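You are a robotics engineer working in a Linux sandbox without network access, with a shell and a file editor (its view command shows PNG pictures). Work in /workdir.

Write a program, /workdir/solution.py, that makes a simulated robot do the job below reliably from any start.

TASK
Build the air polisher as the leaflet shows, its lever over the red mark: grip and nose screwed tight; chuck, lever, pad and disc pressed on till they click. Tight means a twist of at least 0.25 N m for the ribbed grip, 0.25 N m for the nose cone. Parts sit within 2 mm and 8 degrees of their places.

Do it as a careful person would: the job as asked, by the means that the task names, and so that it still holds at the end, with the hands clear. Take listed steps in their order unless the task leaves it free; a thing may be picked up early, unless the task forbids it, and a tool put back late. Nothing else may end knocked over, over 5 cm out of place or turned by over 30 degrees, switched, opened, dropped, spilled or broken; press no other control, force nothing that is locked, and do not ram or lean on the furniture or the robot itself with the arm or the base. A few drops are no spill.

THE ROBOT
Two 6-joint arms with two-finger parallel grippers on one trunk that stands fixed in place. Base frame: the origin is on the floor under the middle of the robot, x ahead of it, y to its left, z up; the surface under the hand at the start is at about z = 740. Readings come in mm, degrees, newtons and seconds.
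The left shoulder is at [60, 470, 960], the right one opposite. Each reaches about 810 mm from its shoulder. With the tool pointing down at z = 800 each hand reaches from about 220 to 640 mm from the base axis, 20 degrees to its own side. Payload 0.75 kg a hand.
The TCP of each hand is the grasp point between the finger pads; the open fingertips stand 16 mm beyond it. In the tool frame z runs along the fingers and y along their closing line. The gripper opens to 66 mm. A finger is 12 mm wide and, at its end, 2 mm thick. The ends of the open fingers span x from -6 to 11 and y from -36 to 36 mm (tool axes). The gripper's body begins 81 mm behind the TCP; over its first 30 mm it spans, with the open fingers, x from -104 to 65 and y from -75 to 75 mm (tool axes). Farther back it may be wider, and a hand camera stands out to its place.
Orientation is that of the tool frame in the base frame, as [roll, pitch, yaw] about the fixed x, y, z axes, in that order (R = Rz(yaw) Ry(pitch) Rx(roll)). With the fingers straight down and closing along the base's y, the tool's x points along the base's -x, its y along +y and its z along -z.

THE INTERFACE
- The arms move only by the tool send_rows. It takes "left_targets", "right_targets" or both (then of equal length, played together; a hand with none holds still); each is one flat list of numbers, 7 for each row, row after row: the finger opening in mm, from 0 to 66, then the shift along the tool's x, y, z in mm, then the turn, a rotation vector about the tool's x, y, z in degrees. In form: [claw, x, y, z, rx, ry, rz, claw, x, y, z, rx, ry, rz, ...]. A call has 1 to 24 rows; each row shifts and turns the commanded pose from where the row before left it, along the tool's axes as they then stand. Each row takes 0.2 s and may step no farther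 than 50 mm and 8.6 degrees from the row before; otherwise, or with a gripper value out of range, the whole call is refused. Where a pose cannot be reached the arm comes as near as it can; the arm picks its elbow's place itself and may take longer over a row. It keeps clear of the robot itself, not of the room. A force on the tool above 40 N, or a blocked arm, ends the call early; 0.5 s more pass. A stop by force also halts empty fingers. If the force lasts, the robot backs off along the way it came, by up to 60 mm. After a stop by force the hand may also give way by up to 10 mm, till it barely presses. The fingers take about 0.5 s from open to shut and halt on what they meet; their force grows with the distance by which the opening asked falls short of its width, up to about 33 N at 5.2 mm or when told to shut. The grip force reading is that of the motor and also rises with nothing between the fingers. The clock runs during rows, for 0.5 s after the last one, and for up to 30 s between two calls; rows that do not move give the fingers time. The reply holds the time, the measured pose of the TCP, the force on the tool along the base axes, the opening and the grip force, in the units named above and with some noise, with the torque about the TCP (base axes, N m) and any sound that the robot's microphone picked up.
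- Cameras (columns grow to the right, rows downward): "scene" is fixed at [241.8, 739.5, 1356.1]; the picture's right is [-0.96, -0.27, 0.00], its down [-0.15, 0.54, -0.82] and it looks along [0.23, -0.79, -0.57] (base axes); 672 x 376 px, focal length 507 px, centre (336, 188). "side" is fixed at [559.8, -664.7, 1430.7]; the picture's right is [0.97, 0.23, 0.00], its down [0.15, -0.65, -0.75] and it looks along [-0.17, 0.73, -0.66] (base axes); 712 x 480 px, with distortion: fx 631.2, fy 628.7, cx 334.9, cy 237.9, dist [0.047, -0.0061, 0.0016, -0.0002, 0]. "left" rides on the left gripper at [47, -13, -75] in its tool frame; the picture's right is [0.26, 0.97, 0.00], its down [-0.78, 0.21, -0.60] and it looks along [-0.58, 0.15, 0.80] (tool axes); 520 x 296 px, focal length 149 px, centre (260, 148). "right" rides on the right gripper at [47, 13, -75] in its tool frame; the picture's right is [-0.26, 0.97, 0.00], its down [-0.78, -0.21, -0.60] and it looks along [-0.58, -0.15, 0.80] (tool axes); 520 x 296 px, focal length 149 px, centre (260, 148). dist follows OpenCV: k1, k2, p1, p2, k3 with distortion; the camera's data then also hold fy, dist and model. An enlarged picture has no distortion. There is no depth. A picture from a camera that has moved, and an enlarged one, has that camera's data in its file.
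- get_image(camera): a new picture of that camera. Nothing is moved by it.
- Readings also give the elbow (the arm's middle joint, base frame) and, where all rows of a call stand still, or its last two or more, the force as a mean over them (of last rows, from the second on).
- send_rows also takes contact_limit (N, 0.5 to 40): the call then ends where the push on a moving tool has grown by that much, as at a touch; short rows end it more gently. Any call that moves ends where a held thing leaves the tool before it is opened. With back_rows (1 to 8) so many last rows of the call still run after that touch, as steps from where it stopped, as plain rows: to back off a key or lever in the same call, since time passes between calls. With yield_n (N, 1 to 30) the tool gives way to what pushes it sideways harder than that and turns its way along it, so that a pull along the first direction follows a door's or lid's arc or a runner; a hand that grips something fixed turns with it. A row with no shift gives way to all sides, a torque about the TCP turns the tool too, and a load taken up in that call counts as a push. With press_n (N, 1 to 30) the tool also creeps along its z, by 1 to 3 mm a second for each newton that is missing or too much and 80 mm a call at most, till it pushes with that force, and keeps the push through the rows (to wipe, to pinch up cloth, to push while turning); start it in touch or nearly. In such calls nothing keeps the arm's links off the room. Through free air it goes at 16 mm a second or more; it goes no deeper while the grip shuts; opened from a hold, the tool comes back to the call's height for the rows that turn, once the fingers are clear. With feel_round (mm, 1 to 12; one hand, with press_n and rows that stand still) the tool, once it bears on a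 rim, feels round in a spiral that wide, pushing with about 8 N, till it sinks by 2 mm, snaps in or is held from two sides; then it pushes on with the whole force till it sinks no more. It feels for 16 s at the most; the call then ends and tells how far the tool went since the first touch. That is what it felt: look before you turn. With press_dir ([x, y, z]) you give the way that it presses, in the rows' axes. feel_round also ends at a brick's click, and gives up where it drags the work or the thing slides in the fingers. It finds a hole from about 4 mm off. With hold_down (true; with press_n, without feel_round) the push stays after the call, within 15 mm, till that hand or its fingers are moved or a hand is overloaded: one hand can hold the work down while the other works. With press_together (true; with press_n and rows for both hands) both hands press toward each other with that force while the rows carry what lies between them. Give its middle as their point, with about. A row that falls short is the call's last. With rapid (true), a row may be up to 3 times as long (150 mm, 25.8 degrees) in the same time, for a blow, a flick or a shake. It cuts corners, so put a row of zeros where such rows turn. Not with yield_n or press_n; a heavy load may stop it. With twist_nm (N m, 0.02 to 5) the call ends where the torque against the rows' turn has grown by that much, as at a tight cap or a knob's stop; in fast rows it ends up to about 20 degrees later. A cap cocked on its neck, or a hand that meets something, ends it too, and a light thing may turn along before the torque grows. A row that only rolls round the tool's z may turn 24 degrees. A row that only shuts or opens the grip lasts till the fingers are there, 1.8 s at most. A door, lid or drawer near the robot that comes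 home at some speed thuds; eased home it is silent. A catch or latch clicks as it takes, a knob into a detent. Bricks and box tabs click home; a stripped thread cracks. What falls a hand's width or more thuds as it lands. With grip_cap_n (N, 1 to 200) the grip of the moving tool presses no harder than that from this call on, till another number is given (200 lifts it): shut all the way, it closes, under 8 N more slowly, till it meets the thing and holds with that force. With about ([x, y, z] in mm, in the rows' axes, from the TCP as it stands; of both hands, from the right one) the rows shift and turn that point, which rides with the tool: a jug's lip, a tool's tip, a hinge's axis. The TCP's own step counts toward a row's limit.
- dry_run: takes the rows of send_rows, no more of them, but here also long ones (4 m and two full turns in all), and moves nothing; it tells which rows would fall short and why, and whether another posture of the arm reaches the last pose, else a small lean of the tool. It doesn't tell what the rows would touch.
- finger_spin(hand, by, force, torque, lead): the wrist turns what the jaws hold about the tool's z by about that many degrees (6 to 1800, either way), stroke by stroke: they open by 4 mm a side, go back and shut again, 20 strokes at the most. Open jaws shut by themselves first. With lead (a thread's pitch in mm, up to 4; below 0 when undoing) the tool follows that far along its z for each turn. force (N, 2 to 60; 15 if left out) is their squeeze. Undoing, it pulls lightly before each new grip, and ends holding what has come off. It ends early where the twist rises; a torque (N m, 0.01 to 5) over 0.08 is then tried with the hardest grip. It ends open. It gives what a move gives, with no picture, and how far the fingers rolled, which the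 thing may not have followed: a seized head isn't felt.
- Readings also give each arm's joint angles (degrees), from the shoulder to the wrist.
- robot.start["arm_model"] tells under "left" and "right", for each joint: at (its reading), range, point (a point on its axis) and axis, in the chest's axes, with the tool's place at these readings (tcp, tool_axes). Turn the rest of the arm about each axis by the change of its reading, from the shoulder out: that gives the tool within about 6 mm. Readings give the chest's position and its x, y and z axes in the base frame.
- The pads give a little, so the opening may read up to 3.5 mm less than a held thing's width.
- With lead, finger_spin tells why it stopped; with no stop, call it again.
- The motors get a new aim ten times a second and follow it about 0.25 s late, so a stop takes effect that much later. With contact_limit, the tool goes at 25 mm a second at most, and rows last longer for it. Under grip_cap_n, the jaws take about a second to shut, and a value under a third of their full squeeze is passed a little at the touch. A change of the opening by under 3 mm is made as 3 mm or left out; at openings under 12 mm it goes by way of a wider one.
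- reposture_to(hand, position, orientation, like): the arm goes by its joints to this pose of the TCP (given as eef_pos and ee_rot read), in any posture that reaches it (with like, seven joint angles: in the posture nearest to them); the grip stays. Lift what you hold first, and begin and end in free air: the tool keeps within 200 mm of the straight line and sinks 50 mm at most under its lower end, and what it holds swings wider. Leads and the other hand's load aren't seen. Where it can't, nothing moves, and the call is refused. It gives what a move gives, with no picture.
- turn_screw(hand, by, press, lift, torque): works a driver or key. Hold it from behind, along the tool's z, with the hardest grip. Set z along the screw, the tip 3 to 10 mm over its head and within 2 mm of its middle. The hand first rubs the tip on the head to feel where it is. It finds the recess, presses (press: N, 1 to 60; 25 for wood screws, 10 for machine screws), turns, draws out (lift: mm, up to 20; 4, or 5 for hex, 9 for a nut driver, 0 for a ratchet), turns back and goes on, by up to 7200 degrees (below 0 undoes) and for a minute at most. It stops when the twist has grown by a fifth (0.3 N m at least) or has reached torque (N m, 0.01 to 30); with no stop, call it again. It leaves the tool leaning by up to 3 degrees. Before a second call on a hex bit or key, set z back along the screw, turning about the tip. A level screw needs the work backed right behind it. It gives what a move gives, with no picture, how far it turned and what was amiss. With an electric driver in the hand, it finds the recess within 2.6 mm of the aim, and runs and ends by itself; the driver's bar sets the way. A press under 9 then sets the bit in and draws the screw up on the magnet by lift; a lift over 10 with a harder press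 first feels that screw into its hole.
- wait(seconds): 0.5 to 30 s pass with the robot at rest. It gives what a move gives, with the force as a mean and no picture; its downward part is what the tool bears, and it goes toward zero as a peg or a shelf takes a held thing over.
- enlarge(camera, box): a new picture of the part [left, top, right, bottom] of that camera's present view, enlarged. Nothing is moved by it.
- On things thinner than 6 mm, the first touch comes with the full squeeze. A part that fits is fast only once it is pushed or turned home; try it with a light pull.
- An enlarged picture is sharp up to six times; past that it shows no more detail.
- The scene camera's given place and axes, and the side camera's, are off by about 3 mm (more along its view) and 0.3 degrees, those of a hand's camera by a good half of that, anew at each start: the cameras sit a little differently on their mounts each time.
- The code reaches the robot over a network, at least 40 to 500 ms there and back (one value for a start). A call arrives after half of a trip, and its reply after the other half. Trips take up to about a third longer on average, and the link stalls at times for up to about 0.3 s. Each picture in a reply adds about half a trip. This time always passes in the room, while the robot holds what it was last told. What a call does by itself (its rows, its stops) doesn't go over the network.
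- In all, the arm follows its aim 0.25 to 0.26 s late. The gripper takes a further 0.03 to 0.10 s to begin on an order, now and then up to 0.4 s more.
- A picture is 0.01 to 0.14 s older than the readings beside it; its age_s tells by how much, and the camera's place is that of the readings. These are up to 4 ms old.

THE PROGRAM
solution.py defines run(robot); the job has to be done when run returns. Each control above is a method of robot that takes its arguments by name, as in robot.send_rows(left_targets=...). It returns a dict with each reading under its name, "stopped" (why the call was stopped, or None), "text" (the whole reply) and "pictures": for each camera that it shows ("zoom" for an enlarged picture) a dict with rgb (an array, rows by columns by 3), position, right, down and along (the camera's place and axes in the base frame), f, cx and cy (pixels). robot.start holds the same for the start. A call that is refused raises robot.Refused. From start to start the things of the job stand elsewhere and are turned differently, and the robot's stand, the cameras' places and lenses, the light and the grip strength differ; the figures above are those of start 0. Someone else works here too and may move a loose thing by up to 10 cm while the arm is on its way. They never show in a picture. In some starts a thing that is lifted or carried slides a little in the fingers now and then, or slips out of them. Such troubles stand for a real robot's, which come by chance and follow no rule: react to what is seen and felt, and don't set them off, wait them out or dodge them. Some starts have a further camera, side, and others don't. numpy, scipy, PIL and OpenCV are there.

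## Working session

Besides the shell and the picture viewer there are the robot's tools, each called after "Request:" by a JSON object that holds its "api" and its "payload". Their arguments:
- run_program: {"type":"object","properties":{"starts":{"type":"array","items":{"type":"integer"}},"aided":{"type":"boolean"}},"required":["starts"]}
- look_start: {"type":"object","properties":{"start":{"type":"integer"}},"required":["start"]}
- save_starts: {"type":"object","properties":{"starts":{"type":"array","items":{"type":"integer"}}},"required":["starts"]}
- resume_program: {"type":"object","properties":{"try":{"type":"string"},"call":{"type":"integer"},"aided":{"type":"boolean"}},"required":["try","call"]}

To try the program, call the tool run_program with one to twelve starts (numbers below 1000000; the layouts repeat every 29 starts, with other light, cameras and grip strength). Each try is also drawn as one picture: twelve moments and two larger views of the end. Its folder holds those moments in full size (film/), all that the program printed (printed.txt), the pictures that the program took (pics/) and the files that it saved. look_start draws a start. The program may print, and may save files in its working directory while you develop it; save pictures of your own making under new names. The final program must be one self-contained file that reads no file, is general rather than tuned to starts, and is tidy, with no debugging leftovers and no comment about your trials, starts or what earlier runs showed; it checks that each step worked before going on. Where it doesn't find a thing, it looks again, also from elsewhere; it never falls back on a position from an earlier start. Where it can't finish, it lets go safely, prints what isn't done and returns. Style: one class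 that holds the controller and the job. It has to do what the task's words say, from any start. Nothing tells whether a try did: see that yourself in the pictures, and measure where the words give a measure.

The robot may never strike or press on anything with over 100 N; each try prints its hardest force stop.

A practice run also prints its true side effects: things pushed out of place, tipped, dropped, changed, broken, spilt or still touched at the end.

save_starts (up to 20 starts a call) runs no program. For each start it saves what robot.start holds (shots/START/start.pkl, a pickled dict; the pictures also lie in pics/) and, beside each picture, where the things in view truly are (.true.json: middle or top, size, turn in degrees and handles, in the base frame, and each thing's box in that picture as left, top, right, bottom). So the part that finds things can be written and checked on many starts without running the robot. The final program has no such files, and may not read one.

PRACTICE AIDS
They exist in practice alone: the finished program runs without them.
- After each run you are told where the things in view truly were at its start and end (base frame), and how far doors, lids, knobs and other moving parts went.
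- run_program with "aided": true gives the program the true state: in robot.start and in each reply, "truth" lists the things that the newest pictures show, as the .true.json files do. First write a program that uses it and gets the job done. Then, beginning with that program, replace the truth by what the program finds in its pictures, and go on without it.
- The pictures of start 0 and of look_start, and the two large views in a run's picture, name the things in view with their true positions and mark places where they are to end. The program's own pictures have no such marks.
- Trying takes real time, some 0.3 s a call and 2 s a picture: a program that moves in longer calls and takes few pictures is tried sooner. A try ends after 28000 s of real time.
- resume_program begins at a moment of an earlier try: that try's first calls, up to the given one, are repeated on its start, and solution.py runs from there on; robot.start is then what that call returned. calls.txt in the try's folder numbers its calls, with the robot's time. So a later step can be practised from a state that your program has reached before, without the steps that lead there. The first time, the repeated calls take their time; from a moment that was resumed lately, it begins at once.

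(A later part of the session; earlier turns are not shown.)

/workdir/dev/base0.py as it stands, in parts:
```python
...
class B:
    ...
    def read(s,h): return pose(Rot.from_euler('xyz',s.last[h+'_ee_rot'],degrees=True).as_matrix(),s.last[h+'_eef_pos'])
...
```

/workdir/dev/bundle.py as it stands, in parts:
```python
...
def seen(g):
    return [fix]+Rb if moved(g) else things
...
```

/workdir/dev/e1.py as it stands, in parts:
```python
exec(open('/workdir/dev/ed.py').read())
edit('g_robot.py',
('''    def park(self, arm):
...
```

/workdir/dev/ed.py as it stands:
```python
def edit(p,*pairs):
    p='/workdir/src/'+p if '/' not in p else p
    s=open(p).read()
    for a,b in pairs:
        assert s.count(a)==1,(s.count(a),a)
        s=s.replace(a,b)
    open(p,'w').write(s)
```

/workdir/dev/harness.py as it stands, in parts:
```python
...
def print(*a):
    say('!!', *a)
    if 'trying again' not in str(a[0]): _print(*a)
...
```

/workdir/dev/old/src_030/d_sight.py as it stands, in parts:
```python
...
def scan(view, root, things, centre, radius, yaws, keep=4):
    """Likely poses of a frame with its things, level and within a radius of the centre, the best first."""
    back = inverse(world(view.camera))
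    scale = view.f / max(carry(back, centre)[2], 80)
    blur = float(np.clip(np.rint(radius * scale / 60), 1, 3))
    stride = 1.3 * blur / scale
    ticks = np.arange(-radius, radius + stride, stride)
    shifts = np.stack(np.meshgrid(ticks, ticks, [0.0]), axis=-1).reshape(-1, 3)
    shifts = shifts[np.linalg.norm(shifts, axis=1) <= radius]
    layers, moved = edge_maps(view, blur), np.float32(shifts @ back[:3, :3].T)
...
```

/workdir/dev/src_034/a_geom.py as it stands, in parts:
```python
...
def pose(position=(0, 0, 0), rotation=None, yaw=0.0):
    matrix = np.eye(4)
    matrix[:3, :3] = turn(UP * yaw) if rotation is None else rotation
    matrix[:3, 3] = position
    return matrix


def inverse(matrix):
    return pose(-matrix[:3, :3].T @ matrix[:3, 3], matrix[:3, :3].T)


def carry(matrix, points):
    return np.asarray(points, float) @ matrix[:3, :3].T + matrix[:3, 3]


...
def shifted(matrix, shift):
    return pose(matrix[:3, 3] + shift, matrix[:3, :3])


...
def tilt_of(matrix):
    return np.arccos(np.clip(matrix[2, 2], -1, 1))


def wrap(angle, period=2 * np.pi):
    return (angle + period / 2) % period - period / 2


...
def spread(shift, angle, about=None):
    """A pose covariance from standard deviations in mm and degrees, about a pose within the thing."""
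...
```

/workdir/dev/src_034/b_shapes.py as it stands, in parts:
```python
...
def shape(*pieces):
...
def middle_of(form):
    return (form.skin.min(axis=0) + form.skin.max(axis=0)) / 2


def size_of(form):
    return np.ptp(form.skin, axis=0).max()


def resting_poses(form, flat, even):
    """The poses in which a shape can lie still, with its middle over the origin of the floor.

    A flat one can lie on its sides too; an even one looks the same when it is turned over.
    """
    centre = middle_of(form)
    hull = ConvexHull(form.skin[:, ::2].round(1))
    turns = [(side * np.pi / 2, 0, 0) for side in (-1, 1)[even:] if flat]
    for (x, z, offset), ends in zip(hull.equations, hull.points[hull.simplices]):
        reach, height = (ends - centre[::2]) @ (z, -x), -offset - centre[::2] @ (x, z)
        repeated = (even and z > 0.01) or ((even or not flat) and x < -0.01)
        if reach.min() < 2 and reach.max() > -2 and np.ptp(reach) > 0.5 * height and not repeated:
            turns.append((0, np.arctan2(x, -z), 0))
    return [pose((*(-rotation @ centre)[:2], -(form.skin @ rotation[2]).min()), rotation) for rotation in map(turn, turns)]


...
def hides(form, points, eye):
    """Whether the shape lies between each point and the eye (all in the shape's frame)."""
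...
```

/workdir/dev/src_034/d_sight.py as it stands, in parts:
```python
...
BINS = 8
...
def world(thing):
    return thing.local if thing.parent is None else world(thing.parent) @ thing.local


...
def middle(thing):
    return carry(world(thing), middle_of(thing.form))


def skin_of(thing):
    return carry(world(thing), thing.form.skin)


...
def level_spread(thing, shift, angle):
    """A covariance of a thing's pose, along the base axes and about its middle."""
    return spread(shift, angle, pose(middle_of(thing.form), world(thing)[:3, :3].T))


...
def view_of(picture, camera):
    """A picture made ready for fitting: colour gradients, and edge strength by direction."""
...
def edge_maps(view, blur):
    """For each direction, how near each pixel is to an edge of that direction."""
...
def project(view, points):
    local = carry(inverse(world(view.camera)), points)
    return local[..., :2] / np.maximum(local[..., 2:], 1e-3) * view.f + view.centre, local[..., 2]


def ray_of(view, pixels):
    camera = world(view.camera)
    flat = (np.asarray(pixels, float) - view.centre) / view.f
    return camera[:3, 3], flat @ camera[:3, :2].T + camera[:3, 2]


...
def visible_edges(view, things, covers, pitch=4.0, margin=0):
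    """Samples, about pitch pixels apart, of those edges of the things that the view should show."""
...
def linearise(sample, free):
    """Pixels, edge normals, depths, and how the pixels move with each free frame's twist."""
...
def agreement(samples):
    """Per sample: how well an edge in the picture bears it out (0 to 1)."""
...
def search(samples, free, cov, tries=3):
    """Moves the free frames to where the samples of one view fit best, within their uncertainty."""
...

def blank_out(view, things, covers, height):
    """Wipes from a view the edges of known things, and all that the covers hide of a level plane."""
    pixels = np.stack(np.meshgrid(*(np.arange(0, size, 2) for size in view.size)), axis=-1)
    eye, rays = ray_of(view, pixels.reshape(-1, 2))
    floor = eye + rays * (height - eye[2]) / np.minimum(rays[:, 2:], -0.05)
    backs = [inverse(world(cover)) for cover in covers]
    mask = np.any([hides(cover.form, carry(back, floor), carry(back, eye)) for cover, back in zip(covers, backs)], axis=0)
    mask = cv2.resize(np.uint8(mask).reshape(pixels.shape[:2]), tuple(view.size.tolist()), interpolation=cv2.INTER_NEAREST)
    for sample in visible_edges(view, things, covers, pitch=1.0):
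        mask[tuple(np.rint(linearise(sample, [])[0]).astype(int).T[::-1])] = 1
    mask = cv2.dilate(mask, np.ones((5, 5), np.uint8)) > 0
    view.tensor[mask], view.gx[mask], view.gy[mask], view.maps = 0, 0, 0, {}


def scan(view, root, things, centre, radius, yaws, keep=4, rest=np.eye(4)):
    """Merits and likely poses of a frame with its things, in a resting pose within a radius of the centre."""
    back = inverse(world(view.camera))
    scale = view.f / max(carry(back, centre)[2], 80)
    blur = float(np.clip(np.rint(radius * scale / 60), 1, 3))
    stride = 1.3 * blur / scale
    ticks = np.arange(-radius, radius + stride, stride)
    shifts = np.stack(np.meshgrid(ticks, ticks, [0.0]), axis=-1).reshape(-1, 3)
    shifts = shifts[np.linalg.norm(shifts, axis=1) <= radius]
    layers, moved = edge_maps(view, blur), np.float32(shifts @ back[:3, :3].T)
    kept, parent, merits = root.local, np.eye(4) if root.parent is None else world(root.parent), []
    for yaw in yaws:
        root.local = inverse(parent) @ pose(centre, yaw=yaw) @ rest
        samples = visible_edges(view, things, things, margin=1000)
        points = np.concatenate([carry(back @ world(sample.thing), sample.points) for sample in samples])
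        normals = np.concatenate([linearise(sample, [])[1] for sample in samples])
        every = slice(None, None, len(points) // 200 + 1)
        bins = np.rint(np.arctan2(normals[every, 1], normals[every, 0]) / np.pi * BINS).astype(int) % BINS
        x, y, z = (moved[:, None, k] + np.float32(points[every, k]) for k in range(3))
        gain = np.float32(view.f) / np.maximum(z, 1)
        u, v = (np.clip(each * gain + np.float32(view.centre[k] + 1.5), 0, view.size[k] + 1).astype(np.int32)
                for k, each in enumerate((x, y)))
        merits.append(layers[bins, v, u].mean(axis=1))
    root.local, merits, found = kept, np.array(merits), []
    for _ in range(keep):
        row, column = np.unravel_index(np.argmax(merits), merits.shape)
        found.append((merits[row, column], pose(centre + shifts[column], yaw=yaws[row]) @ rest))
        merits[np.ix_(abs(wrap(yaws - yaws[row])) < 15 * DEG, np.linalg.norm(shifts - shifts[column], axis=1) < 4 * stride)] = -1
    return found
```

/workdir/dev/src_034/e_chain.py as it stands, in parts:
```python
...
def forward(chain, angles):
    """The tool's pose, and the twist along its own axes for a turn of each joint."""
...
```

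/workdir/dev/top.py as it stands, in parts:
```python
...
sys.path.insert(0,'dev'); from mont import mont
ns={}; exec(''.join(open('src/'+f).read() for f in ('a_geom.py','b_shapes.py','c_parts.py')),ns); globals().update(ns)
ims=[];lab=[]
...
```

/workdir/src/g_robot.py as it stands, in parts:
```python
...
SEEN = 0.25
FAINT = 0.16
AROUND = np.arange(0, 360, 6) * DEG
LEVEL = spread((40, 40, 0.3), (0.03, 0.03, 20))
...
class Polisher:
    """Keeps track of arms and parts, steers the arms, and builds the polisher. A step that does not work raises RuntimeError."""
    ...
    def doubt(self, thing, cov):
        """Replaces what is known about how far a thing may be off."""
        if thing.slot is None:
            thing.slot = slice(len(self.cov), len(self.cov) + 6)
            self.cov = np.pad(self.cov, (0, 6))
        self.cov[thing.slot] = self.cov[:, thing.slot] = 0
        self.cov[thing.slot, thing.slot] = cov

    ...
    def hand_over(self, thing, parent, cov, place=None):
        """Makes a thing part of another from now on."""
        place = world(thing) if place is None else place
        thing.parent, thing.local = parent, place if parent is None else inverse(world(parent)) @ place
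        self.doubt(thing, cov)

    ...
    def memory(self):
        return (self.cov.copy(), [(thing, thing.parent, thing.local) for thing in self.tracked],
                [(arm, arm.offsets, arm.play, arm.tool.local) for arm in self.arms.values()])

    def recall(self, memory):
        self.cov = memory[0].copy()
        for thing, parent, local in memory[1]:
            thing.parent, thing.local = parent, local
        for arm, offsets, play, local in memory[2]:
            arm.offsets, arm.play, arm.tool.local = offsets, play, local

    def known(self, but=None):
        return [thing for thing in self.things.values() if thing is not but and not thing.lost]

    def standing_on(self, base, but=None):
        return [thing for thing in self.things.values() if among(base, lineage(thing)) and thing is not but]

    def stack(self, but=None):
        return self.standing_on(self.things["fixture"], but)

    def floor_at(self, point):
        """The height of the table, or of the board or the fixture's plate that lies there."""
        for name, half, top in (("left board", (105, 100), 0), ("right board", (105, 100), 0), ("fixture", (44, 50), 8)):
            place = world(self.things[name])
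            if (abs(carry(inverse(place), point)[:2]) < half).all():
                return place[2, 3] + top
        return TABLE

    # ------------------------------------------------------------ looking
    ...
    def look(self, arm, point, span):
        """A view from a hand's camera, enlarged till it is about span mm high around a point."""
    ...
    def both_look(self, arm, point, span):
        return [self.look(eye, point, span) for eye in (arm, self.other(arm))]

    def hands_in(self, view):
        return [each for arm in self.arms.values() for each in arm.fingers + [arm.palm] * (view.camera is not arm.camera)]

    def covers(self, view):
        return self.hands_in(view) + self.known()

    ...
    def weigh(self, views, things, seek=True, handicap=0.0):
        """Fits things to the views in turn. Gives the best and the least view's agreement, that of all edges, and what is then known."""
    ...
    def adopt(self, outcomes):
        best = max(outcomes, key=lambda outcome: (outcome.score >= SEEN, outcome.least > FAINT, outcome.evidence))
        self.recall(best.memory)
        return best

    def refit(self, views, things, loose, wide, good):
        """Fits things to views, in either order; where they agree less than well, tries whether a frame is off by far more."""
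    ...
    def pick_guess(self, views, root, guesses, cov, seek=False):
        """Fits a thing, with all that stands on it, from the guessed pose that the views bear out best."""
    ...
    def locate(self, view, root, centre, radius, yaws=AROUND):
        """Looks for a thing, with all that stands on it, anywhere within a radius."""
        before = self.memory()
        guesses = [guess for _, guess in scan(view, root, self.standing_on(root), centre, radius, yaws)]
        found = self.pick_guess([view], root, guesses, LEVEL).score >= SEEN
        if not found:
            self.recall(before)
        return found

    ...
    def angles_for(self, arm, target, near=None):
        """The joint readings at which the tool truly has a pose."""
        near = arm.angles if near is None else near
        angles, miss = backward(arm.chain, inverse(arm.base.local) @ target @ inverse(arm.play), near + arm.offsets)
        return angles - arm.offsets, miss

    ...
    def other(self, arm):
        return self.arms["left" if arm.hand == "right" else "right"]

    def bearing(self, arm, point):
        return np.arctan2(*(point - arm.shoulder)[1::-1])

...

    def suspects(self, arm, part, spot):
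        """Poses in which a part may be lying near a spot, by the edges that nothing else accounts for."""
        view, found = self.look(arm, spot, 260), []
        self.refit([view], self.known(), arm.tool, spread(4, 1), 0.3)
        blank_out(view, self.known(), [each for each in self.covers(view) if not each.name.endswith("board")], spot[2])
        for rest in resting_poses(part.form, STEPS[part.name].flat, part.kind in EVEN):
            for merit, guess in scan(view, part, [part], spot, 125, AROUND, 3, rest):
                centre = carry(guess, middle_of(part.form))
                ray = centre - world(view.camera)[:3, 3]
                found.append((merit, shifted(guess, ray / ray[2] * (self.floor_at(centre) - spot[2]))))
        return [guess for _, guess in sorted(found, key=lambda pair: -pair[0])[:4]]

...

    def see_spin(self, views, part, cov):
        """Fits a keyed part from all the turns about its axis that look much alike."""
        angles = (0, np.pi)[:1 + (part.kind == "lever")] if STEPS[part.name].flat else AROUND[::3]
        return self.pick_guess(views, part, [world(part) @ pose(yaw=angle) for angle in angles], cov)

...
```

```bash
cd /workdir && cat > dev/sk.py <<'E'
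# offline seek on saved views
exec(''.join(open(f).read() for f in sorted(__import__('glob').glob('/workdir/src/[a-g]_*.py'))))
import pickle,sys,re,glob,time
np.set_printoptions(precision=0,suppress=True,linewidth=250)
def load(run,name,ns):
    """ns: [(n,hand)]"""
    job=Polisher.__new__(Polisher); job.__dict__.update(pickle.load(open(f'/workdir/runs/{run}/snap_survey.pkl','rb'))[1]); job.robot=None
    for t in job.things.values(): t.form=SHAPES[t.kind]; t.strayed=False
    views={}
    for n,h in ns:
        a=job.arms['left' if h=='L' else 'right']
        d=pickle.load(open('/workdir/runs/%s/ov/%04d.pkl'%(run,n),'rb')); k=0 if a.hand=='left' else 1
        T=d['tools'][k]; a.camera.local=inverse(T)@d['camera']; q=job.angles_for(a,T,np.array([-job.bearing(a,T[:3,3]),25*DEG,95*DEG,0,40*DEG,0]))[0]; a.angles=q; a.play=inverse(forward(a.chain,q+a.offsets)[0])@inverse(a.base.local)@T; a.tool.local=inverse(a.base.local)@T
        for f,P in zip(a.fingers,d['fingers'][2*k:2*k+2]): f.local=inverse(T)@P
        job.doubt(a.tool,spread(.2,.1))
        views[a.hand]=dict(rgb=d['rgb'],f=d['f'],cx=d['centre'][0]+.5,cy=d['centre'][1]+.5)
    for k,t in job.things.items():
        t.local=d['things'][k][1] if t.parent is None else inverse(d['things'][t.parent.name][1])@d['things'][k][1]
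    part=job.things[name]; job.hand_over(part,None,LEVEL,d['things'][name][1]); part.lost=True
    job.look=lambda arm,*a: view_of(views[arm.hand],arm.camera)
    job.sightings=[]
    return job,part
def seeks(pattern):
    for f in sorted(glob.glob(f'/workdir/runs/{pattern}/log.txt')):
        run=f.split('/')[-2]; L=open(f).read().split('\n'); seen=set()
        for i,l in enumerate(L):
            m=re.match(r'  SEEK (.*) \[(.*)\]',l)
            if not m: continue
            c=np.array(list(map(float,m[2].split()))); ns=[]; res=None
            if (m[1],*c) in seen or c[0]>680: continue
            seen.add((m[1],*c))
            for l2 in L[i+1:]:
                if l2.startswith('      refit') and len(ns)<2: g=re.search(r'#(\d+)([LR])',l2); ns.append((int(g[1]),g[2]))
                if l2.startswith('  FOUND'): res=np.array(list(map(float,re.search(r'\[(.*)\]',l2)[1].split()))); break
                if l2.startswith(('!!','  SEEK','==')): break
            if len(ns)==2: yield run,m[1],c,ns,res
E
python - <<'E'
exec(open('/workdir/dev/sk.py').read())
for s in seeks('034*'): print(s)
for ns in ([(73,'L'),(74,'R')],[(67,'L'),(68,'R')],[(36,'L'),(37,'R')],[(61,'L'),(62,'R')],[(34,'L'),(35,'R')]):
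    job,part=load('034_start11','rotor',ns); views=[job.look(a) for a in job.arms.values()]
    for v in views: blank_out(v,job.known(),job.hands_in(v),TABLE)
    def show(t,o): print(t,'%.2f %.2f %.2f ev %.0f'%(o.score,o.mean,o.least,o.evidence),middle(part),round(tilt_of(world(part))/DEG))
    P=world(part); mem=job.memory()
    for cov in ((4,(9,9,7)),(8,(15,15,15)),(6,(20,20,20))):
      for order in (views,views[::-1]):
        job.recall(mem); t=time.time(); show(str(cov)+' %d'%(order is views),job.pick_guess(order,part,[P],level_spread(part,*cov),seek=True))
E
```

```text
('034_start1', 'disc', array([ 501., -232.,  824.]), [(45, 'R'), (46, 'L')], array([ 502., -234.,  763.]))
('034_start1', 'disc', array([381., -59., 750.]), [(99, 'R'), (100, 'L')], array([379., -59., 751.]))
('034_start1', 'pad', array([ 572., -185.,  856.]), [(147, 'R'), (148, 'L')], array([ 571., -181.,  767.]))
('034_start1', 'pad', array([ 340., -259.,  757.]), [(201, 'R'), (202, 'L')], array([ 349., -258.,  752.]))
('034_start1', 'cylinder', array([509., 246., 884.]), [(247, 'L'), (248, 'R')], array([506., 248., 776.]))
('034_start1', 'cylinder', array([400., 338., 761.]), [(303, 'L'), (304, 'R')], array([400., 337., 760.]))
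('034_start1', 'grip', array([ 521., -120.,  860.]), [(350, 'R'), (351, 'L')], array([ 512., -114.,  794.]))
('034_start1', 'grip', array([ 339., -340.,  781.]), [(405, 'R'), (406, 'L')], array([ 333., -342.,  779.]))
('034_start1', 'nose', array([ 513., -179.,  840.]), [(447, 'R'), (448, 'L')], array([ 510., -177.,  771.]))
('034_start1', 'nose', array([ 319., -141.,  757.]), [(505, 'R'), (506, 'L')], array([ 318., -141.,  755.]))
('034_start1', 'vane 4', array([487., 105., 850.]), [(548, 'L'), (549, 'R')], array([454., -12., 744.]))
('034_start1', 'vane 4', array([454., -11., 744.]), [(578, 'R'), (579, 'L')], array([453., -37., 745.]))
('034_start1', 'vane 4', array([453., -37., 745.]), [(603, 'R'), (604, 'L')], array([454.,   8., 738.]))
('034_start1', 'vane 4', array([454.,   8., 738.]), [(629, 'L'), (630, 'R')], array([508.,  94., 757.]))
('034_start1', 'vane 4', array([280., -59., 760.]), [(701, 'R'), (702, 'L')], array([278., -62., 760.]))
('034_start11', 'rotor', array([500., 172., 892.]), [(32, 'L'), (33, 'R')], None)
('034_start11', 'ring', array([ 433., -251.,  806.]), [(2626, 'R'), (2627, 'L')], array([ 431., -250.,  760.]))
('034_start11', 'ring', array([ 396., -340.,  745.]), [(2675, 'R'), (2676, 'L')], array([ 397., -339.,  744.]))
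('034_start11', 'pad', array([ 601., -212.,  891.]), [(2714, 'R'), (2715, 'L')], array([ 589., -211.,  766.]))
('034_start11', 'pad', array([378., -63., 755.]), [(2770, 'R'), (2771, 'L')], array([385., -56., 752.]))
('034_start11', 'vane 1', array([401.,  90., 816.]), [(2817, 'L'), (2818, 'R')], array([390.,  66., 745.]))
('034_start11', 'vane 1', array([ 359., -139.,  761.]), [(2868, 'R'), (2869, 'L')], array([ 369., -129.,  745.]))
('034_start11', 'lower bearing', array([403., 143., 836.]), [(2912, 'L'), (2913, 'R')], array([372., 104., 746.]))
('034_start11', 'lower bearing', array([380.,  59., 748.]), [(2964, 'L'), (2965, 'R')], array([379.,  58., 746.]))
('034_start11', 'cylinder', array([510., 168., 839.]), [(3013, 'L'), (3014, 'R')], array([504., 169., 777.]))
('034_start11', 'cylinder', array([302.,  63., 763.]), [(3068, 'L'), (3069, 'R')], array([301.,  62., 761.]))
('034_start3', 'lower bearing', array([459.,  78., 839.]), [(38, 'L'), (39, 'R')], array([458.,  78., 746.]))
('034_start3', 'lower bearing', array([382.,  58., 748.]), [(91, 'L'), (92, 'R')], array([381.,  57., 746.]))
('034_start3', 'vane 1', array([460., 128., 866.]), [(134, 'L'), (135, 'R')], array([465., 113., 761.]))
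('034_start3', 'vane 1', array([359., 339., 760.]), [(194, 'L'), (195, 'R')], array([368., 334., 745.]))
('034_start3', 'pad', array([ 519., -207.,  821.]), [(247, 'R'), (248, 'L')], array([ 520., -206.,  772.]))
('034_start3', 'pad', array([343., -56., 756.]), [(297, 'R'), (298, 'L')], array([351., -61., 752.]))
('034_start3', 'vane 4', array([554., 145., 859.]), [(346, 'L'), (347, 'R')], array([572., 154., 758.]))
('034_start3', 'vane 4', array([ 301., -119.,  760.]), [(425, 'R'), (426, 'L')], array([ 300., -122.,  760.]))
('034_start3', 'rotor', array([572., 242., 854.]), [(469, 'L'), (470, 'R')], array([686., 301., 752.]))
('034_start3', 'rotor', array([ 294., -338.,  791.]), [(581, 'R'), (582, 'L')], array([ 348., -318.,  758.]))
('034_start3', 'nose', array([ 476., -209.,  886.]), [(627, 'R'), (628, 'L')], array([ 469., -210.,  771.]))
('034_start3', 'nose', array([ 479., -218.,  772.]), [(681, 'R'), (682, 'L')], array([ 480., -218.,  771.]))
('034_start4', 'lower bearing', array([470., 160., 843.]), [(38, 'L'), (39, 'R')], array([468., 161., 763.]))
('034_start4', 'lower bearing', array([397., 336., 748.]), [(91, 'L'), (92, 'R')], array([396., 334., 746.]))
('034_start4', 'pad', array([403., -60., 757.]), [(201, 'R'), (202, 'L')], array([412., -61., 752.]))
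('034_start4', 'lever', array([524., -56., 915.]), [(243, 'R'), (244, 'L')], array([ 564., -143.,  762.]))
('034_start4', 'lever', array([ 564., -143.,  762.]), [(274, 'R'), (275, 'L')], array([ 702., -135.,  753.]))
('034_start4', 'vane 1', array([484., 106., 902.]), [(923, 'L'), (924, 'R')], array([468.,  98., 758.]))
('034_start4', 'vane 1', array([ 406., -295.,  762.]), [(995, 'R'), (996, 'L')], array([ 406., -295.,  759.]))
('034_start4', 'grip', array([ 650., -234.,  898.]), [(1038, 'R'), (1039, 'L')], array([ 641., -218.,  794.]))
('034_start4', 'grip', array([ 360., -122.,  781.]), [(1092, 'R'), (1093, 'L')], array([ 358., -127.,  778.]))
('034_start4', 'rotor', array([589., 174., 889.]), [(1136, 'L'), (1137, 'R')], None)
('034_start5', 'ring', array([ 429., -254.,  868.]), [(34, 'R'), (35, 'L')], array([ 429., -253.,  760.]))
('034_start5', 'ring', array([ 403., -337.,  748.]), [(91, 'R'), (92, 'L')], array([ 404., -336.,  744.]))
('034_start5', 'chuck', array([ 460., -148.,  856.]), [(128, 'R'), (129, 'L')], array([ 462., -226.,  765.]))
('034_start5', 'chuck', array([398.,  61., 757.]), [(202, 'L'), (203, 'R')], array([394.,  63., 754.]))
('034_start5', 'nose', array([ 530., -165.,  883.]), [(248, 'R'), (249, 'L')], array([ 527., -162.,  771.]))
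('034_start5', 'nose', array([362., -58., 757.]), [(309, 'R'), (310, 'L')], array([361., -59., 756.]))
('034_start5', 'upper plate', array([541., 240., 859.]), [(355, 'L'), (356, 'R')], array([540., 241., 760.]))
('034_start5', 'upper plate', array([403., 341., 748.]), [(406, 'L'), (407, 'R')], array([403., 340., 744.]))
('034_start5', 'disc', array([ 507., -261.,  882.]), [(448, 'R'), (449, 'L')], array([ 510., -260.,  770.]))
('034_start5', 'disc', array([ 340., -160.,  749.]), [(501, 'R'), (502, 'L')], array([ 341., -160.,  747.]))
('034_start5', 'tail', array([ 454., -120.,  822.]), [(543, 'R'), (544, 'L')], array([ 450., -108.,  773.]))
('034_start5', 'tail', array([ 334., -256.,  769.]), [(590, 'R'), (591, 'L')], array([ 330., -258.,  767.]))
('034_start8', 'pin', array([494.,  79., 899.]), [(36, 'L'), (37, 'R')], array([555.,  85., 744.]))
('034_start8', 'pin', array([ 399., -317.,  776.]), [(103, 'R'), (104, 'L')], array([ 430., -305.,  747.]))
('034_start8', 'tail', array([ 447., -173.,  823.]), [(139, 'R'), (140, 'L')], array([ 452., -182.,  772.]))
('034_start8', 'tail', array([373., -62., 767.]), [(190, 'R'), (191, 'L')], array([373., -61., 767.]))
('034_start8', 'nose', array([ 542., -182.,  840.]), [(231, 'R'), (232, 'L')], array([ 540., -182.,  771.]))
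('034_start8', 'nose', array([ 362., -220.,  757.]), [(282, 'R'), (283, 'L')], array([ 359., -218.,  755.]))
('034_start8', 'grip', array([ 626., -246.,  864.]), [(323, 'R'), (324, 'L')], array([ 630., -259.,  795.]))
('034_start8', 'grip', array([ 338., -339.,  781.]), [(375, 'R'), (376, 'L')], array([ 333., -338.,  779.]))
('034_start8', 'upper plate', array([376., 225., 851.]), [(417, 'L'), (418, 'R')], array([377., 226., 760.]))
('034_start8', 'vane 4', array([445.,  21., 746.]), [(540, 'L'), (541, 'R')], array([446.,  24., 749.]))
('034_start8', 'vane 4', array([446.,  24., 749.]), [(565, 'L'), (566, 'R')], array([439., -16., 749.]))
('034_start8', 'vane 4', array([439., -16., 749.]), [(591, 'R'), (592, 'L')], array([451., -18., 738.]))
(4, (9, 9, 7)) 1 0.49 0.42 0.37 ev 127 [519. 210. 790.] 56
(4, (9, 9, 7)) 0 0.46 0.48 0.46 ev 160 [516. 209. 792.] 52
(8, (15, 15, 15)) 1 0.51 0.49 0.46 ev 162 [515. 210. 793.] 52
(8, (15, 15, 15)) 0 0.52 0.49 0.45 ev 164 [515. 209. 793.] 52
(6, (20, 20, 20)) 1 0.51 0.49 0.46 ev 163 [516. 209. 793.] 52
(6, (20, 20, 20)) 0 0.53 0.48 0.45 ev 162 [515. 209. 793.] 52
(4, (9, 9, 7)) 1 0.45 0.28 0.13 ev 55 [500. 178. 770.] 117
(4, (9, 9, 7)) 0 0.47 0.44 0.41 ev 112 [503. 179. 769.] 128
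(8, (15, 15, 15)) 1 0.45 0.28 0.13 ev 55 [500. 178. 770.] 117
(8, (15, 15, 15)) 0 0.47 0.44 0.41 ev 112 [504. 180. 769.] 128
(6, (20, 20, 20)) 1 0.45 0.28 0.13 ev 55 [500. 178. 770.] 117
(6, (20, 20, 20)) 0 0.48 0.44 0.41 ev 113 [503. 180. 769.] 128
(4, (9, 9, 7)) 1 0.34 0.19 0.03 ev 13 [529. 198. 768.] 92
(4, (9, 9, 7)) 0 0.34 0.19 0.03 ev 13 [529. 198. 768.] 92
(8, (15, 15, 15)) 1 0.34 0.19 0.03 ev 13 [529. 198. 768.] 91
(8, (15, 15, 15)) 0 0.34 0.19 0.03 ev 13 [529. 198. 768.] 91
(6, (20, 20, 20)) 1 0.35 0.19 0.03 ev 13 [529. 198. 768.] 91
(6, (20, 20, 20)) 0 0.35 0.19 0.03 ev 13 [529. 198. 768.] 91
(4, (9, 9, 7)) 1 0.34 0.20 0.08 ev 19 [525. 205. 778.] 84
(4, (9, 9, 7)) 0 0.34 0.20 0.08 ev 19 [525. 205. 778.] 84
(8, (15, 15, 15)) 1 0.30 0.12 0.03 ev -8 [531. 203. 761.] 87
(8, (15, 15, 15)) 0 0.30 0.12 0.03 ev -8 [531. 203. 761.] 87
(6, (20, 20, 20)) 1 0.47 0.31 0.16 ev 69 [520. 208. 787.] 64
(6, (20, 20, 20)) 0 0.47 0.31 0.16 ev 69 [520. 208. 787.] 64
(4, (9, 9, 7)) 1 0.35 0.19 0.03 ev 14 [527. 203. 775.] 78
(4, (9, 9, 7)) 0 0.35 0.19 0.03 ev 14 [527. 203. 775.] 78
(8, (15, 15, 15)) 1 0.35 0.20 0.05 ev 17 [527. 203. 775.] 77
(8, (15, 15, 15)) 0 0.35 0.20 0.05 ev 17 [527. 203. 775.] 77
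(6, (20, 20, 20)) 1 0.35 0.19 0.04 ev 16 [527. 203. 775.] 77
(6, (20, 20, 20)) 0 0.35 0.19 0.04 ev 16 [527. 203. 775.] 77
```

```bash
cd /workdir && python - <<'E'
exec(open('dev/ed.py').read())
edit('b_shapes.py',
('''    """The poses in which a shape can lie still, with its middle over the origin of the floor.
''','''    """The poses in which a shape can lie still or lean on something, with its middle over the origin of the floor.
'''),
('''            turns.append((0, np.arctan2(x, -z), 0))
''','''            turns.append((0, np.arctan2(x, -z), 0))
    turns += [(0, tilt * DEG, 0) for tilt in (30, 60, 120)[:3 - even]]
'''))
s=open('src/g_robot.py').read()
a=s.index('    def suspects('); b=s.index('    def see_spin(')
s=s[:a]+'''    def echo(self, views, part):
        """How well the views bear a part out when it is slid on by its length, as print and long edges would."""
        place, scores = part.local, []
        for way in (-1, 1):
            part.local = place @ pose(UP * way * size_of(part.form))
            edges = np.concatenate([agreement(visible_edges(view, [part], self.covers(view))) for view in views])
            scores.append(edges.sum() / (len(edges) + 10))
        part.local = place
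        return max(scores)

    def suspects(self, arm, part, spot):
        """Poses in which a part may be lying near a spot, by the edges that nothing else accounts for."""
        view, found = self.look(arm, spot, 260), []
        self.refit([view], self.known(), arm.tool, spread(4, 1), 0.3)
        blank_out(view, self.known(), [each for each in self.covers(view) if not each.name.endswith("board")], spot[2])
        before = self.memory()
        for rest in resting_poses(part.form, STEPS[part.name].flat, part.kind in EVEN):
            for guess in scan(view, part, [part], spot, 125, AROUND, 5, rest):
                centre = carry(guess, middle_of(part.form))
                ray = centre - world(view.camera)[:3, 3]
                part.local = shifted(guess, ray / ray[2] * (self.floor_at(centre) - spot[2]))
                self.doubt(part, level_spread(part, 3, 7))
                outcome = self.weigh([view], [part], seek=False)
                merit = outcome.mean - self.echo([view], part) - np.linalg.norm(centre - spot) / 1500
                found.append((merit * min(1, outcome.count / 50), part.local))
                self.recall(before)
        return [guess for _, guess in sorted(found, key=lambda pair: -pair[0])[:4]]

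    def inspect(self, arm, part, guesses):
        """Fits a lost part to close views of both hands, from guesses that lie near each other. Gives None if it is not there."""
        centres = [carry(guess, middle_of(part.form)) for guess in guesses]
        views = self.both_look(arm, np.mean(centres, axis=0), 45 + size_of(part.form) + np.ptp(centres, axis=0).max())
        for view in views:
            blank_out(view, self.known(), self.hands_in(view), TABLE)
        part.local, before = guesses[0], self.memory()
        outcomes = [self.pick_guess(views, part, guesses, level_spread(part, 4, (9, 9, 7)), seek=True)]
        for order in (views[::-1], views) if outcomes[0].score >= SEEN else ():
            guess = world(part)
            self.recall(before)
            outcomes.append(self.pick_guess(order, part, [guess], level_spread(part, 7, 14), seek=True))
        outcome = self.adopt(outcomes)
        if outcome.least > FAINT and STEPS[part.name].keyed:
            outcome = self.see_spin(views, part, spread(1.5, (3, 3, 10)))
        echo = self.echo(views, part)
        outcome.evidence -= echo * outcome.count
        return outcome if outcome.mean - echo > 0.2 and outcome.mean > SEEN and outcome.least > FAINT and outcome.count > 60 else None

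'''+s[b:]
open('src/g_robot.py','w').write(s)
edit('g_robot.py',('guesses = [guess for _, guess in scan(view, root, self.standing_on(root), centre, radius, yaws)]','guesses = scan(view, root, self.standing_on(root), centre, radius, yaws)'))
edit('d_sight.py',('"""Merits and likely poses of','"""Likely poses of'),('found.append((merits[row, column], pose(centre + shifts[column], yaw=yaws[row]) @ rest))','found.append(pose(centre + shifts[column], yaw=yaws[row]) @ rest)'))
E
cat > dev/sk1.py <<'E'
exec(open('/workdir/dev/sk.py').read())
TRUE={('034_start11',32):(515,209,793),('034_start4',274):(564,-143,762),('034_start1',548):(508,94,757),('034_start4',1136):None}
for run,name,c,ns,res in seeks('034*'):
    if not re.search(sys.argv[1],name) or ns[0][0] in (578,603,629,540,565,591): continue
    job,part=load(run,name,ns); res=TRUE.get((run,ns[0][0]),res); spot=c*(1,1,0)+UP*748; t=time.time(); out=[]
    for n,h in ns:
        G=job.suspects(job.arms['left' if h=='L' else 'right'],part,spot)
        M=[carry(g,middle_of(part.form)) for g in G]
        out.append(' '.join(('%2.0f/%d'%(np.linalg.norm(m-res),tilt_of(g)/DEG) if res is not None else '%s/%d'%(m,tilt_of(g)/DEG)) for m,g in zip(M,G)))
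    print(run[4:],name,ns[0][0],' | '.join(out),'%.0fs'%(time.time()-t),flush=True)
E
timeout 560 python dev/sk1.py 'rotor|lever|pin|vane'
```

```text
start1 vane 4 548 115/28 41/58 67/87 103/28 |  1/93 15/95 15/87  1/89 4s
start1 vane 4 701 10/60  2/30  8/30 23/89 |  6/30 30/94 30/86 10/29 4s
start11 rotor 32  5/53 35/119 14/120 28/86 | 36/102 120/117 96/29 96/29 13s
start11 vane 1 2817  1/89  1/90  4/90  1/97 | 17/30  2/89  2/90  9/89 4s
start11 vane 1 2868  4/88  5/89 120/57 121/60 |  1/89  1/82  1/90 16/67 4s
start3 vane 1 134  2/89 14/60  2/88 13/89 | 14/61  7/88  7/91 15/55 4s
start3 vane 1 194 16/30 10/59  1/91 16/59 |  1/90  3/90  1/96  1/95 4s
start3 vane 4 346 12/91 22/60 11/88  1/88 |  2/89  6/87 32/29 29/31 4s
start3 vane 4 425  6/59  3/31 15/59  4/29 | 32/85 24/90 33/94 12/29 4s
start3 rotor 469 78/113 74/109 79/97  7/90 |  6/94 55/90  5/100  6/95 12s
start3 rotor 581  3/86  8/93 41/95 21/99 |  2/87  7/101 38/99 44/121 11s
start4 lever 243 112/84  1/90 112/98 106/119 | 158/98 195/99 195/97 194/83 7s
start4 lever 274  2/93 112/83 114/85  1/88 | 125/125 127/125 125/125 124/125 7s
start4 vane 1 923 20/61  1/91  1/91 12/87 |  1/89 29/33 14/88 14/92 3s
start4 vane 1 995 12/58  3/29  4/29  9/29 | 28/92 28/87  9/29 15/59 3s
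start4 rotor 1136 [711. 136. 754.]/104 [699. 138. 753.]/108 [706. 136. 755.]/97 [678. 149. 756.]/86 | [711. 133. 753.]/96 [725. 163. 785.]/27 [691. 143. 769.]/116 [702. 130. 754.]/102 11s
start8 pin 36 84/59 71/90 71/89  1/89 | 162/59  6/89  6/88  2/89 2s
start8 pin 103  6/90  6/91  9/90 14/89 | 14/93 11/91 11/89 12/91 2s
```

```bash
cd /workdir && cat dev/reach.out; cat > dev/sk2.py <<'E'
exec(open('/workdir/dev/sk.py').read())
tiles=[]
for run,name,n0,k in [('034_start4','rotor',1136,0),('034_start4','rotor',1136,1),('034_start4','lever',243,0),('034_start4','lever',243,1),('034_start8','pin',36,0),('034_start1','vane 4',548,0)]:
  for run,name,c,ns,res in seeks(run):
    if ns[0][0]!=n0: continue
    job,part=load(run,name,ns); spot=c*(1,1,0)+UP*748; arm=job.arms['left' if ns[k][1]=='L' else 'right']
    V=[]; lk=job.look; job.look=lambda *a:(V.append(lk(*a)),V[-1])[1]
    G=job.suspects(arm,part,spot); v=V[0]; im=v.rgb[...,::-1].copy(); im[(v.gx==0).all(axis=2)]//=2; im=cv2.resize(im,None,fx=1.5,fy=1.5)
    for g,col in zip(G,[(0,0,255),(0,255,0),(255,0,0),(0,255,255)]):
        part.local=g; ss=visible_edges(v,[part],job.covers(v)); a=agreement(ss); print(name,k,middle(part),len(a),'%.2f echo %.2f'%(a.mean(),job.echo([v],part)))
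        for s in ss:
            for p in linearise(s,[])[0]: cv2.circle(im,tuple(int(x) for x in p*1.5),1,col,-1)
    tiles.append(im)
cv2.imwrite('/workdir/dev/m1.png',np.vstack([np.hstack(tiles[i:i+2]) for i in range(0,6,2)]))
E
python dev/sk2.py
```

```text
ik bad 107 0.003022002379099528 [[-175. -104.    2. -175. -105. -175.]
 [ 175.   70.  178.  175.  126.  175.]]
Traceback (most recent call last):
  File "/workdir/dev/reach.py", line 10, in <module>
    for s in range(int(sys.argv[1]),20,int(sys.argv[2])):
                       ~~~~~~~~^^^
IndexError: list index out of range
rotor 0 [711. 136. 754.] 79 0.33 echo 0.02
rotor 0 [699. 138. 753.] 81 0.33 echo 0.05
rotor 0 [706. 136. 755.] 78 0.27 echo 0.04
rotor 0 [678. 149. 756.] 57 0.29 echo 0.06
rotor 1 [713. 133. 753.] 101 0.30 echo 0.03
rotor 1 [725. 163. 783.] 104 0.35 echo 0.06
rotor 1 [714. 166. 756.] 93 0.26 echo 0.02
rotor 1 [692. 124. 754.] 110 0.25 echo 0.04
lever 0 [504. -51. 742.] 52 0.31 echo 0.00
lever 0 [ 564. -143.  761.] 48 0.55 echo 0.02
lever 0 [502. -51. 745.] 49 0.35 echo 0.03
lever 0 [503. -57. 758.] 71 0.39 echo 0.03
lever 1 [503.  40. 742.] 58 0.28 echo 0.02
lever 1 [503.  41. 745.] 53 0.43 echo 0.00
lever 1 [507.  41. 745.] 47 0.42 echo 0.03
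lever 1 [498.  41. 745.] 48 0.46 echo 0.04
pin 0 [475.  63. 759.] 40 0.38 echo 0.01
pin 0 [491.  53. 743.] 33 0.40 echo 0.05
pin 0 [491.  53. 743.] 34 0.41 echo 0.05
pin 0 [554.  84. 743.] 26 0.36 echo 0.01
vane 4 0 [436.   4. 760.] 33 0.34 echo 0.07
vane 4 0 [486.  59. 754.] 36 0.25 echo 0.08
vane 4 0 [470.  42. 742.] 26 0.42 echo 0.19
vane 4 0 [436.  20. 759.] 34 0.32 echo 0.12
```

View /workdir/dev/m1.png

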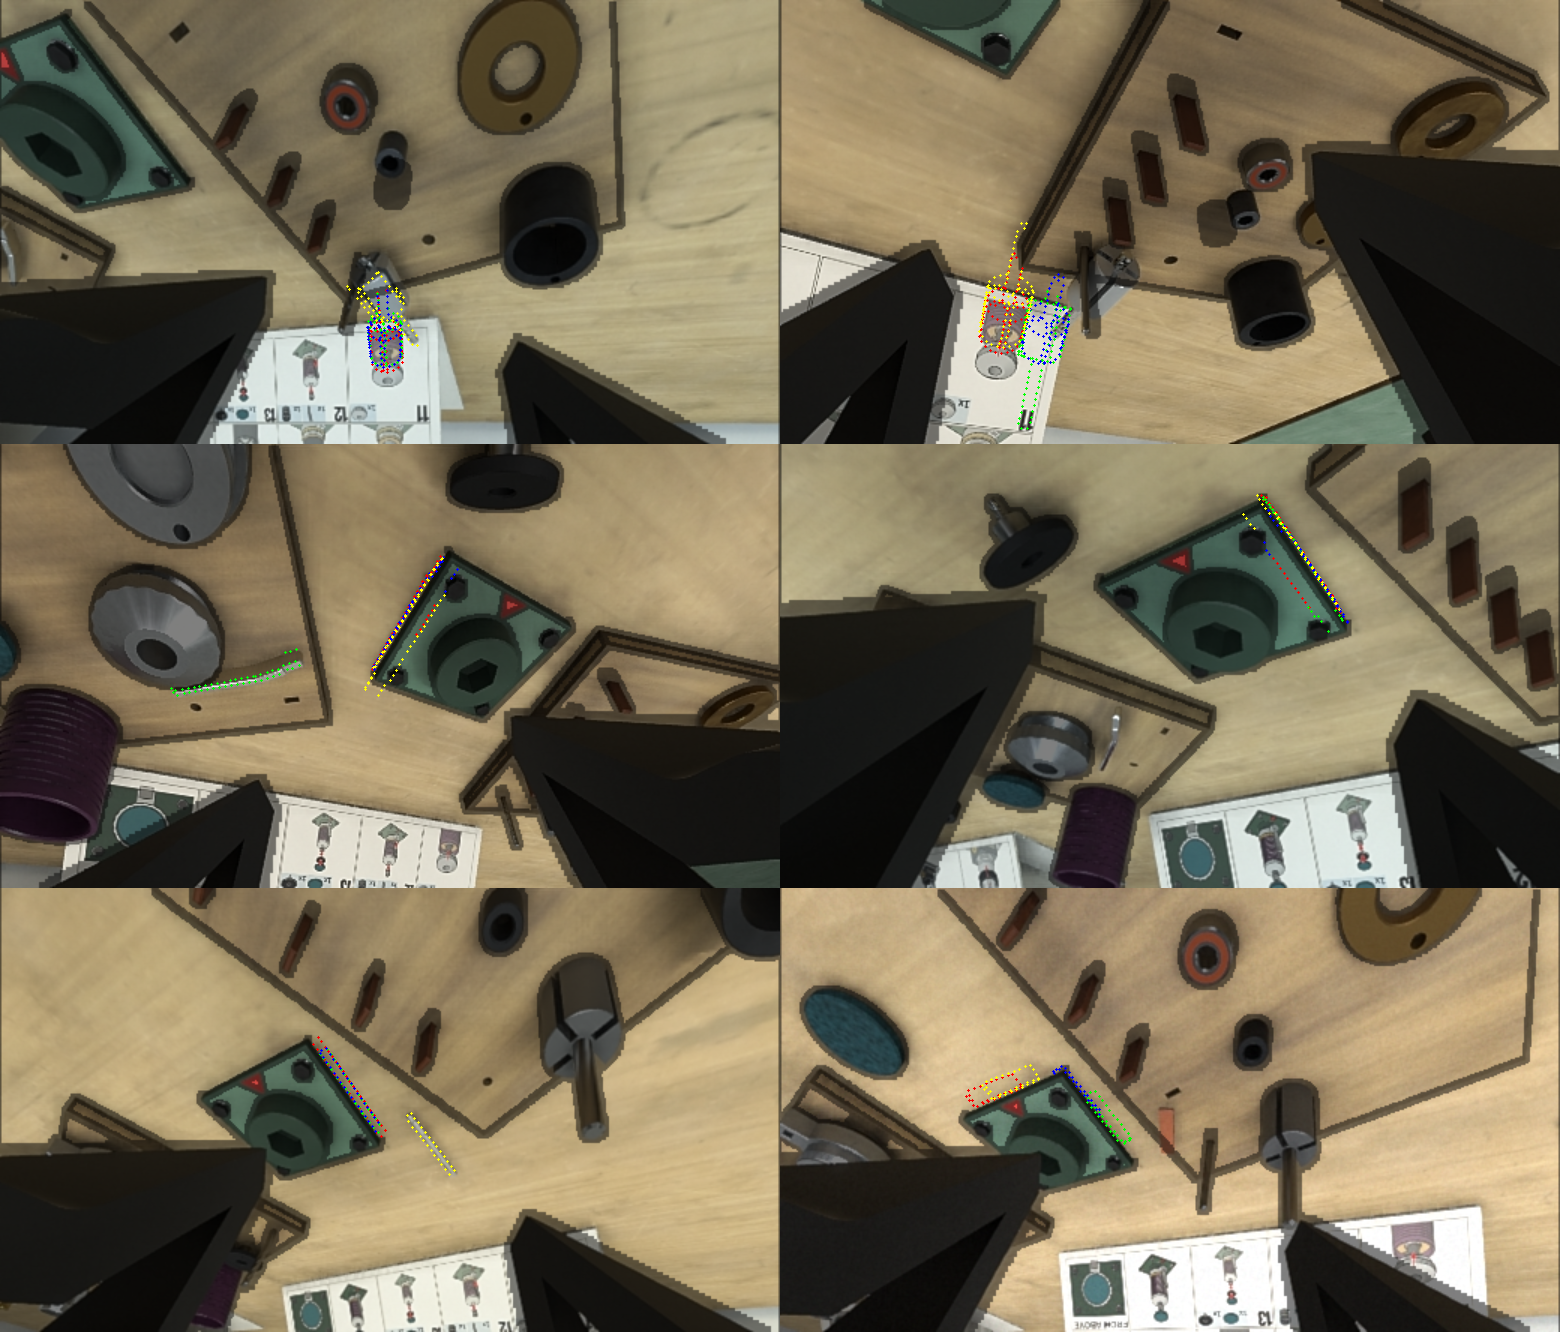

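```bash
cd /workdir && (timeout 1500 python dev/reach.py 0 1 > dev/reach.out 2>&1 &) ; python - <<'E'
exec(open('dev/ed.py').read())
s=open('src/d_sight.py').read()
a=s.index('def blank_out(')
s=s[:a]+'''def blank_out(view, things, covers, height):
    """Wipes from a view the edges and outlines of known things, and all that the covers hide of a level plane."""
    pixels = np.stack(np.meshgrid(*(np.arange(0, size, 2) for size in view.size)), axis=-1)
    eye, rays = ray_of(view, pixels.reshape(-1, 2))
    floor = eye + rays * (height - eye[2]) / np.minimum(rays[:, 2:], -0.05)
    backs = [inverse(world(cover)) for cover in covers]
    mask = np.any([hides(cover.form, carry(back, floor), carry(back, eye)) for cover, back in zip(covers, backs)], axis=0)
    mask = cv2.resize(np.uint8(mask).reshape(pixels.shape[:2]), tuple(view.size.tolist()), interpolation=cv2.INTER_NEAREST)
    for sample in visible_edges(view, things, covers, pitch=1.0):
        mask[tuple(np.rint(linearise(sample, [])[0]).astype(int).T[::-1])] = 1
    for thing in things:
        skin = skin_of(thing)
        foot, depth = project(view, skin[skin[:, 2] < skin[:, 2].min() + 0.8])
        if depth.min() > 20 and thing.parent is None:
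            cv2.polylines(mask, [cv2.convexHull(np.int32(np.rint(foot)))], True, 1, 2)
    mask = cv2.dilate(mask, np.ones((5, 5), np.uint8)) > 0
    view.tensor[mask], view.gx[mask], view.gy[mask], view.maps = 0, 0, 0, {}


def merits_of(view, things, shifts, blur):
    """How well a view bears things out, for each of many shifts."""
    back, samples = inverse(world(view.camera)), visible_edges(view, things, things, margin=1000)
    if not samples:
        return np.zeros(len(shifts))
    points = np.concatenate([carry(back @ world(sample.thing), sample.points) for sample in samples])
    normals = np.concatenate([linearise(sample, [])[1] for sample in samples])
    every, moved = slice(None, None, len(points) // 200 + 1), np.float32(shifts @ back[:3, :3].T)
    bins = np.rint(np.arctan2(normals[every, 1], normals[every, 0]) / np.pi * BINS).astype(int) % BINS
    x, y, z = (moved[:, None, k] + np.float32(points[every, k]) for k in range(3))
    gain = np.float32(view.f) / np.maximum(z, 1)
    u, v = (np.clip(each * gain + np.float32(view.centre[k] + 1.5), 0, view.size[k] + 1).astype(np.int32)
            for k, each in enumerate((x, y)))
    return edge_maps(view, blur)[bins, v, u].mean(axis=1)


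def scan(views, root, things, centre, radius, yaws, keep=4, rest=np.eye(4), floor=None):
    """Likely poses of a frame with its things, in a resting pose within a radius of the centre, or on the floor there."""
    scale = views[0].f / max(project(views[0], centre)[1], 80)
    blur = float(np.clip(np.rint(radius * scale / 60), 1, 3))
    stride = 1.3 * blur / scale
    ticks = np.arange(-radius, radius + stride, stride)
    shifts = np.stack(np.meshgrid(ticks, ticks, [0.0]), axis=-1).reshape(-1, 3)
    shifts = shifts[np.linalg.norm(shifts, axis=1) <= radius]
    if floor is not None:
        shifts[:, 2] = floor(centre + shifts) - centre[2]
    kept, parent, merits = root.local, np.eye(4) if root.parent is None else world(root.parent), []
    for yaw in yaws:
        root.local = inverse(parent) @ pose(centre, yaw=yaw) @ rest
        merits.append(sum(merits_of(view, things, shifts, blur) for view in views))
    root.local, merits, found = kept, np.array(merits), []
    for _ in range(keep):
        row, column = np.unravel_index(np.argmax(merits), merits.shape)
        found.append(pose(centre + shifts[column], yaw=yaws[row]) @ rest)
        merits[np.ix_(abs(wrap(yaws - yaws[row])) < 15 * DEG, np.linalg.norm(shifts - shifts[column], axis=1) < 4 * stride)] = -1
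    return found


'''
open('src/d_sight.py','w').write(s)
s=open('src/g_robot.py').read()
a=s.index('    def suspects('); b=s.index('    def inspect(')
s=s[:a]+'''    def suspects(self, arm, part, spot):
        """Poses in which a part may be lying near a spot, by the edges that nothing else accounts for."""
        views, found = self.both_look(arm, spot, 260), []
        for view in views:
            self.refit([view], self.known(), view.camera.parent, spread(4, 1), 0.3)
        for view in views:
            blank_out(view, self.known(), [each for each in self.covers(view) if not each.name.endswith("board")], spot[2])
        before = self.memory()
        for rest in resting_poses(part.form, STEPS[part.name].flat, part.kind in EVEN):
            for guess in scan(views, part, [part], spot, 125, AROUND, 5, rest, self.floor_at):
                self.hand_over(part, None, LEVEL, guess)
                self.doubt(part, level_spread(part, 3, 7))
                outcome = self.weigh(views, [part], seek=False)
                merit = outcome.mean * min(1, outcome.count / 80) - self.echo(views, part) - np.linalg.norm(middle(part) - spot) / 2000
                found.append((merit, part.local))
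                self.recall(before)
        picked = []
        for _, guess in sorted(found, key=lambda pair: -pair[0]):
            picked += [guess] * (sum(np.linalg.norm(carry(guess - each, middle_of(part.form))) < 25 for each in picked) < 3)
        return picked[:7]

'''+s[b:]
open('src/g_robot.py','w').write(s)
edit('g_robot.py',('guesses = scan(view, root,','guesses = scan([view], root,'),
('''    def floor_at(self, point):
        """The height of the table, or of the board or the fixture's plate that lies there."""
        for name, half, top in (("left board", (105, 100), 0), ("right board", (105, 100), 0), ("fixture", (44, 50), 8)):
            place = world(self.things[name])
            if (abs(carry(inverse(place), point)[:2]) < half).all():
                return place[2, 3] + top
        return TABLE
''','''    def floor_at(self, points):
        """The height of the table, or of the board or the fixture's plate that lies there."""
        heights = TABLE
        for name, half, top in (("left board", (105, 100), 0), ("right board", (105, 100), 0), ("fixture", (44, 50), 8)):
            place = world(self.things[name])
            heights = np.maximum(heights, (place[2, 3] + top) * (abs(carry(inverse(place), points)[..., :2]) < half).all(axis=-1))
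        return heights
'''))
E
cat > dev/sk1.py <<'E'
exec(open('/workdir/dev/sk.py').read())
TRUE={('034_start11',32):(515,209,793),('034_start4',274):(564,-143,762),('034_start1',548):(508,94,757),('034_start4',1136):None}
for run,name,c,ns,res in seeks('034*'):
    if not re.search(sys.argv[1],name) or ns[0][0] in (578,603,629,540,565,591): continue
    job,part=load(run,name,ns); res=TRUE.get((run,ns[0][0]),res); spot=c*(1,1,0)+UP*748; t=time.time()
    G=job.suspects(job.arms['left' if ns[0][1]=='L' else 'right'],part,spot)
    M=[carry(g,middle_of(part.form)) for g in G]
    print(run[4:],name,ns[0][0],' '.join(('%2.0f/%d'%(np.linalg.norm(m-res),tilt_of(g)/DEG) if res is not None else '%s/%d'%(m,tilt_of(g)/DEG)) for m,g in zip(M,G)),'%.0fs'%(time.time()-t),flush=True)
E
timeout 560 python dev/sk1.py 'rotor|lever|pin|vane'
```

```text
Traceback (most recent call last):
  File "/workdir/dev/sk1.py", line 6, in <module>
    G=job.suspects(job.arms['left' if ns[0][1]=='L' else 'right'],part,spot)
  File "<string>", line 1477, in suspects
TypeError: can't multiply sequence by non-int of type 'numpy.bool'
```

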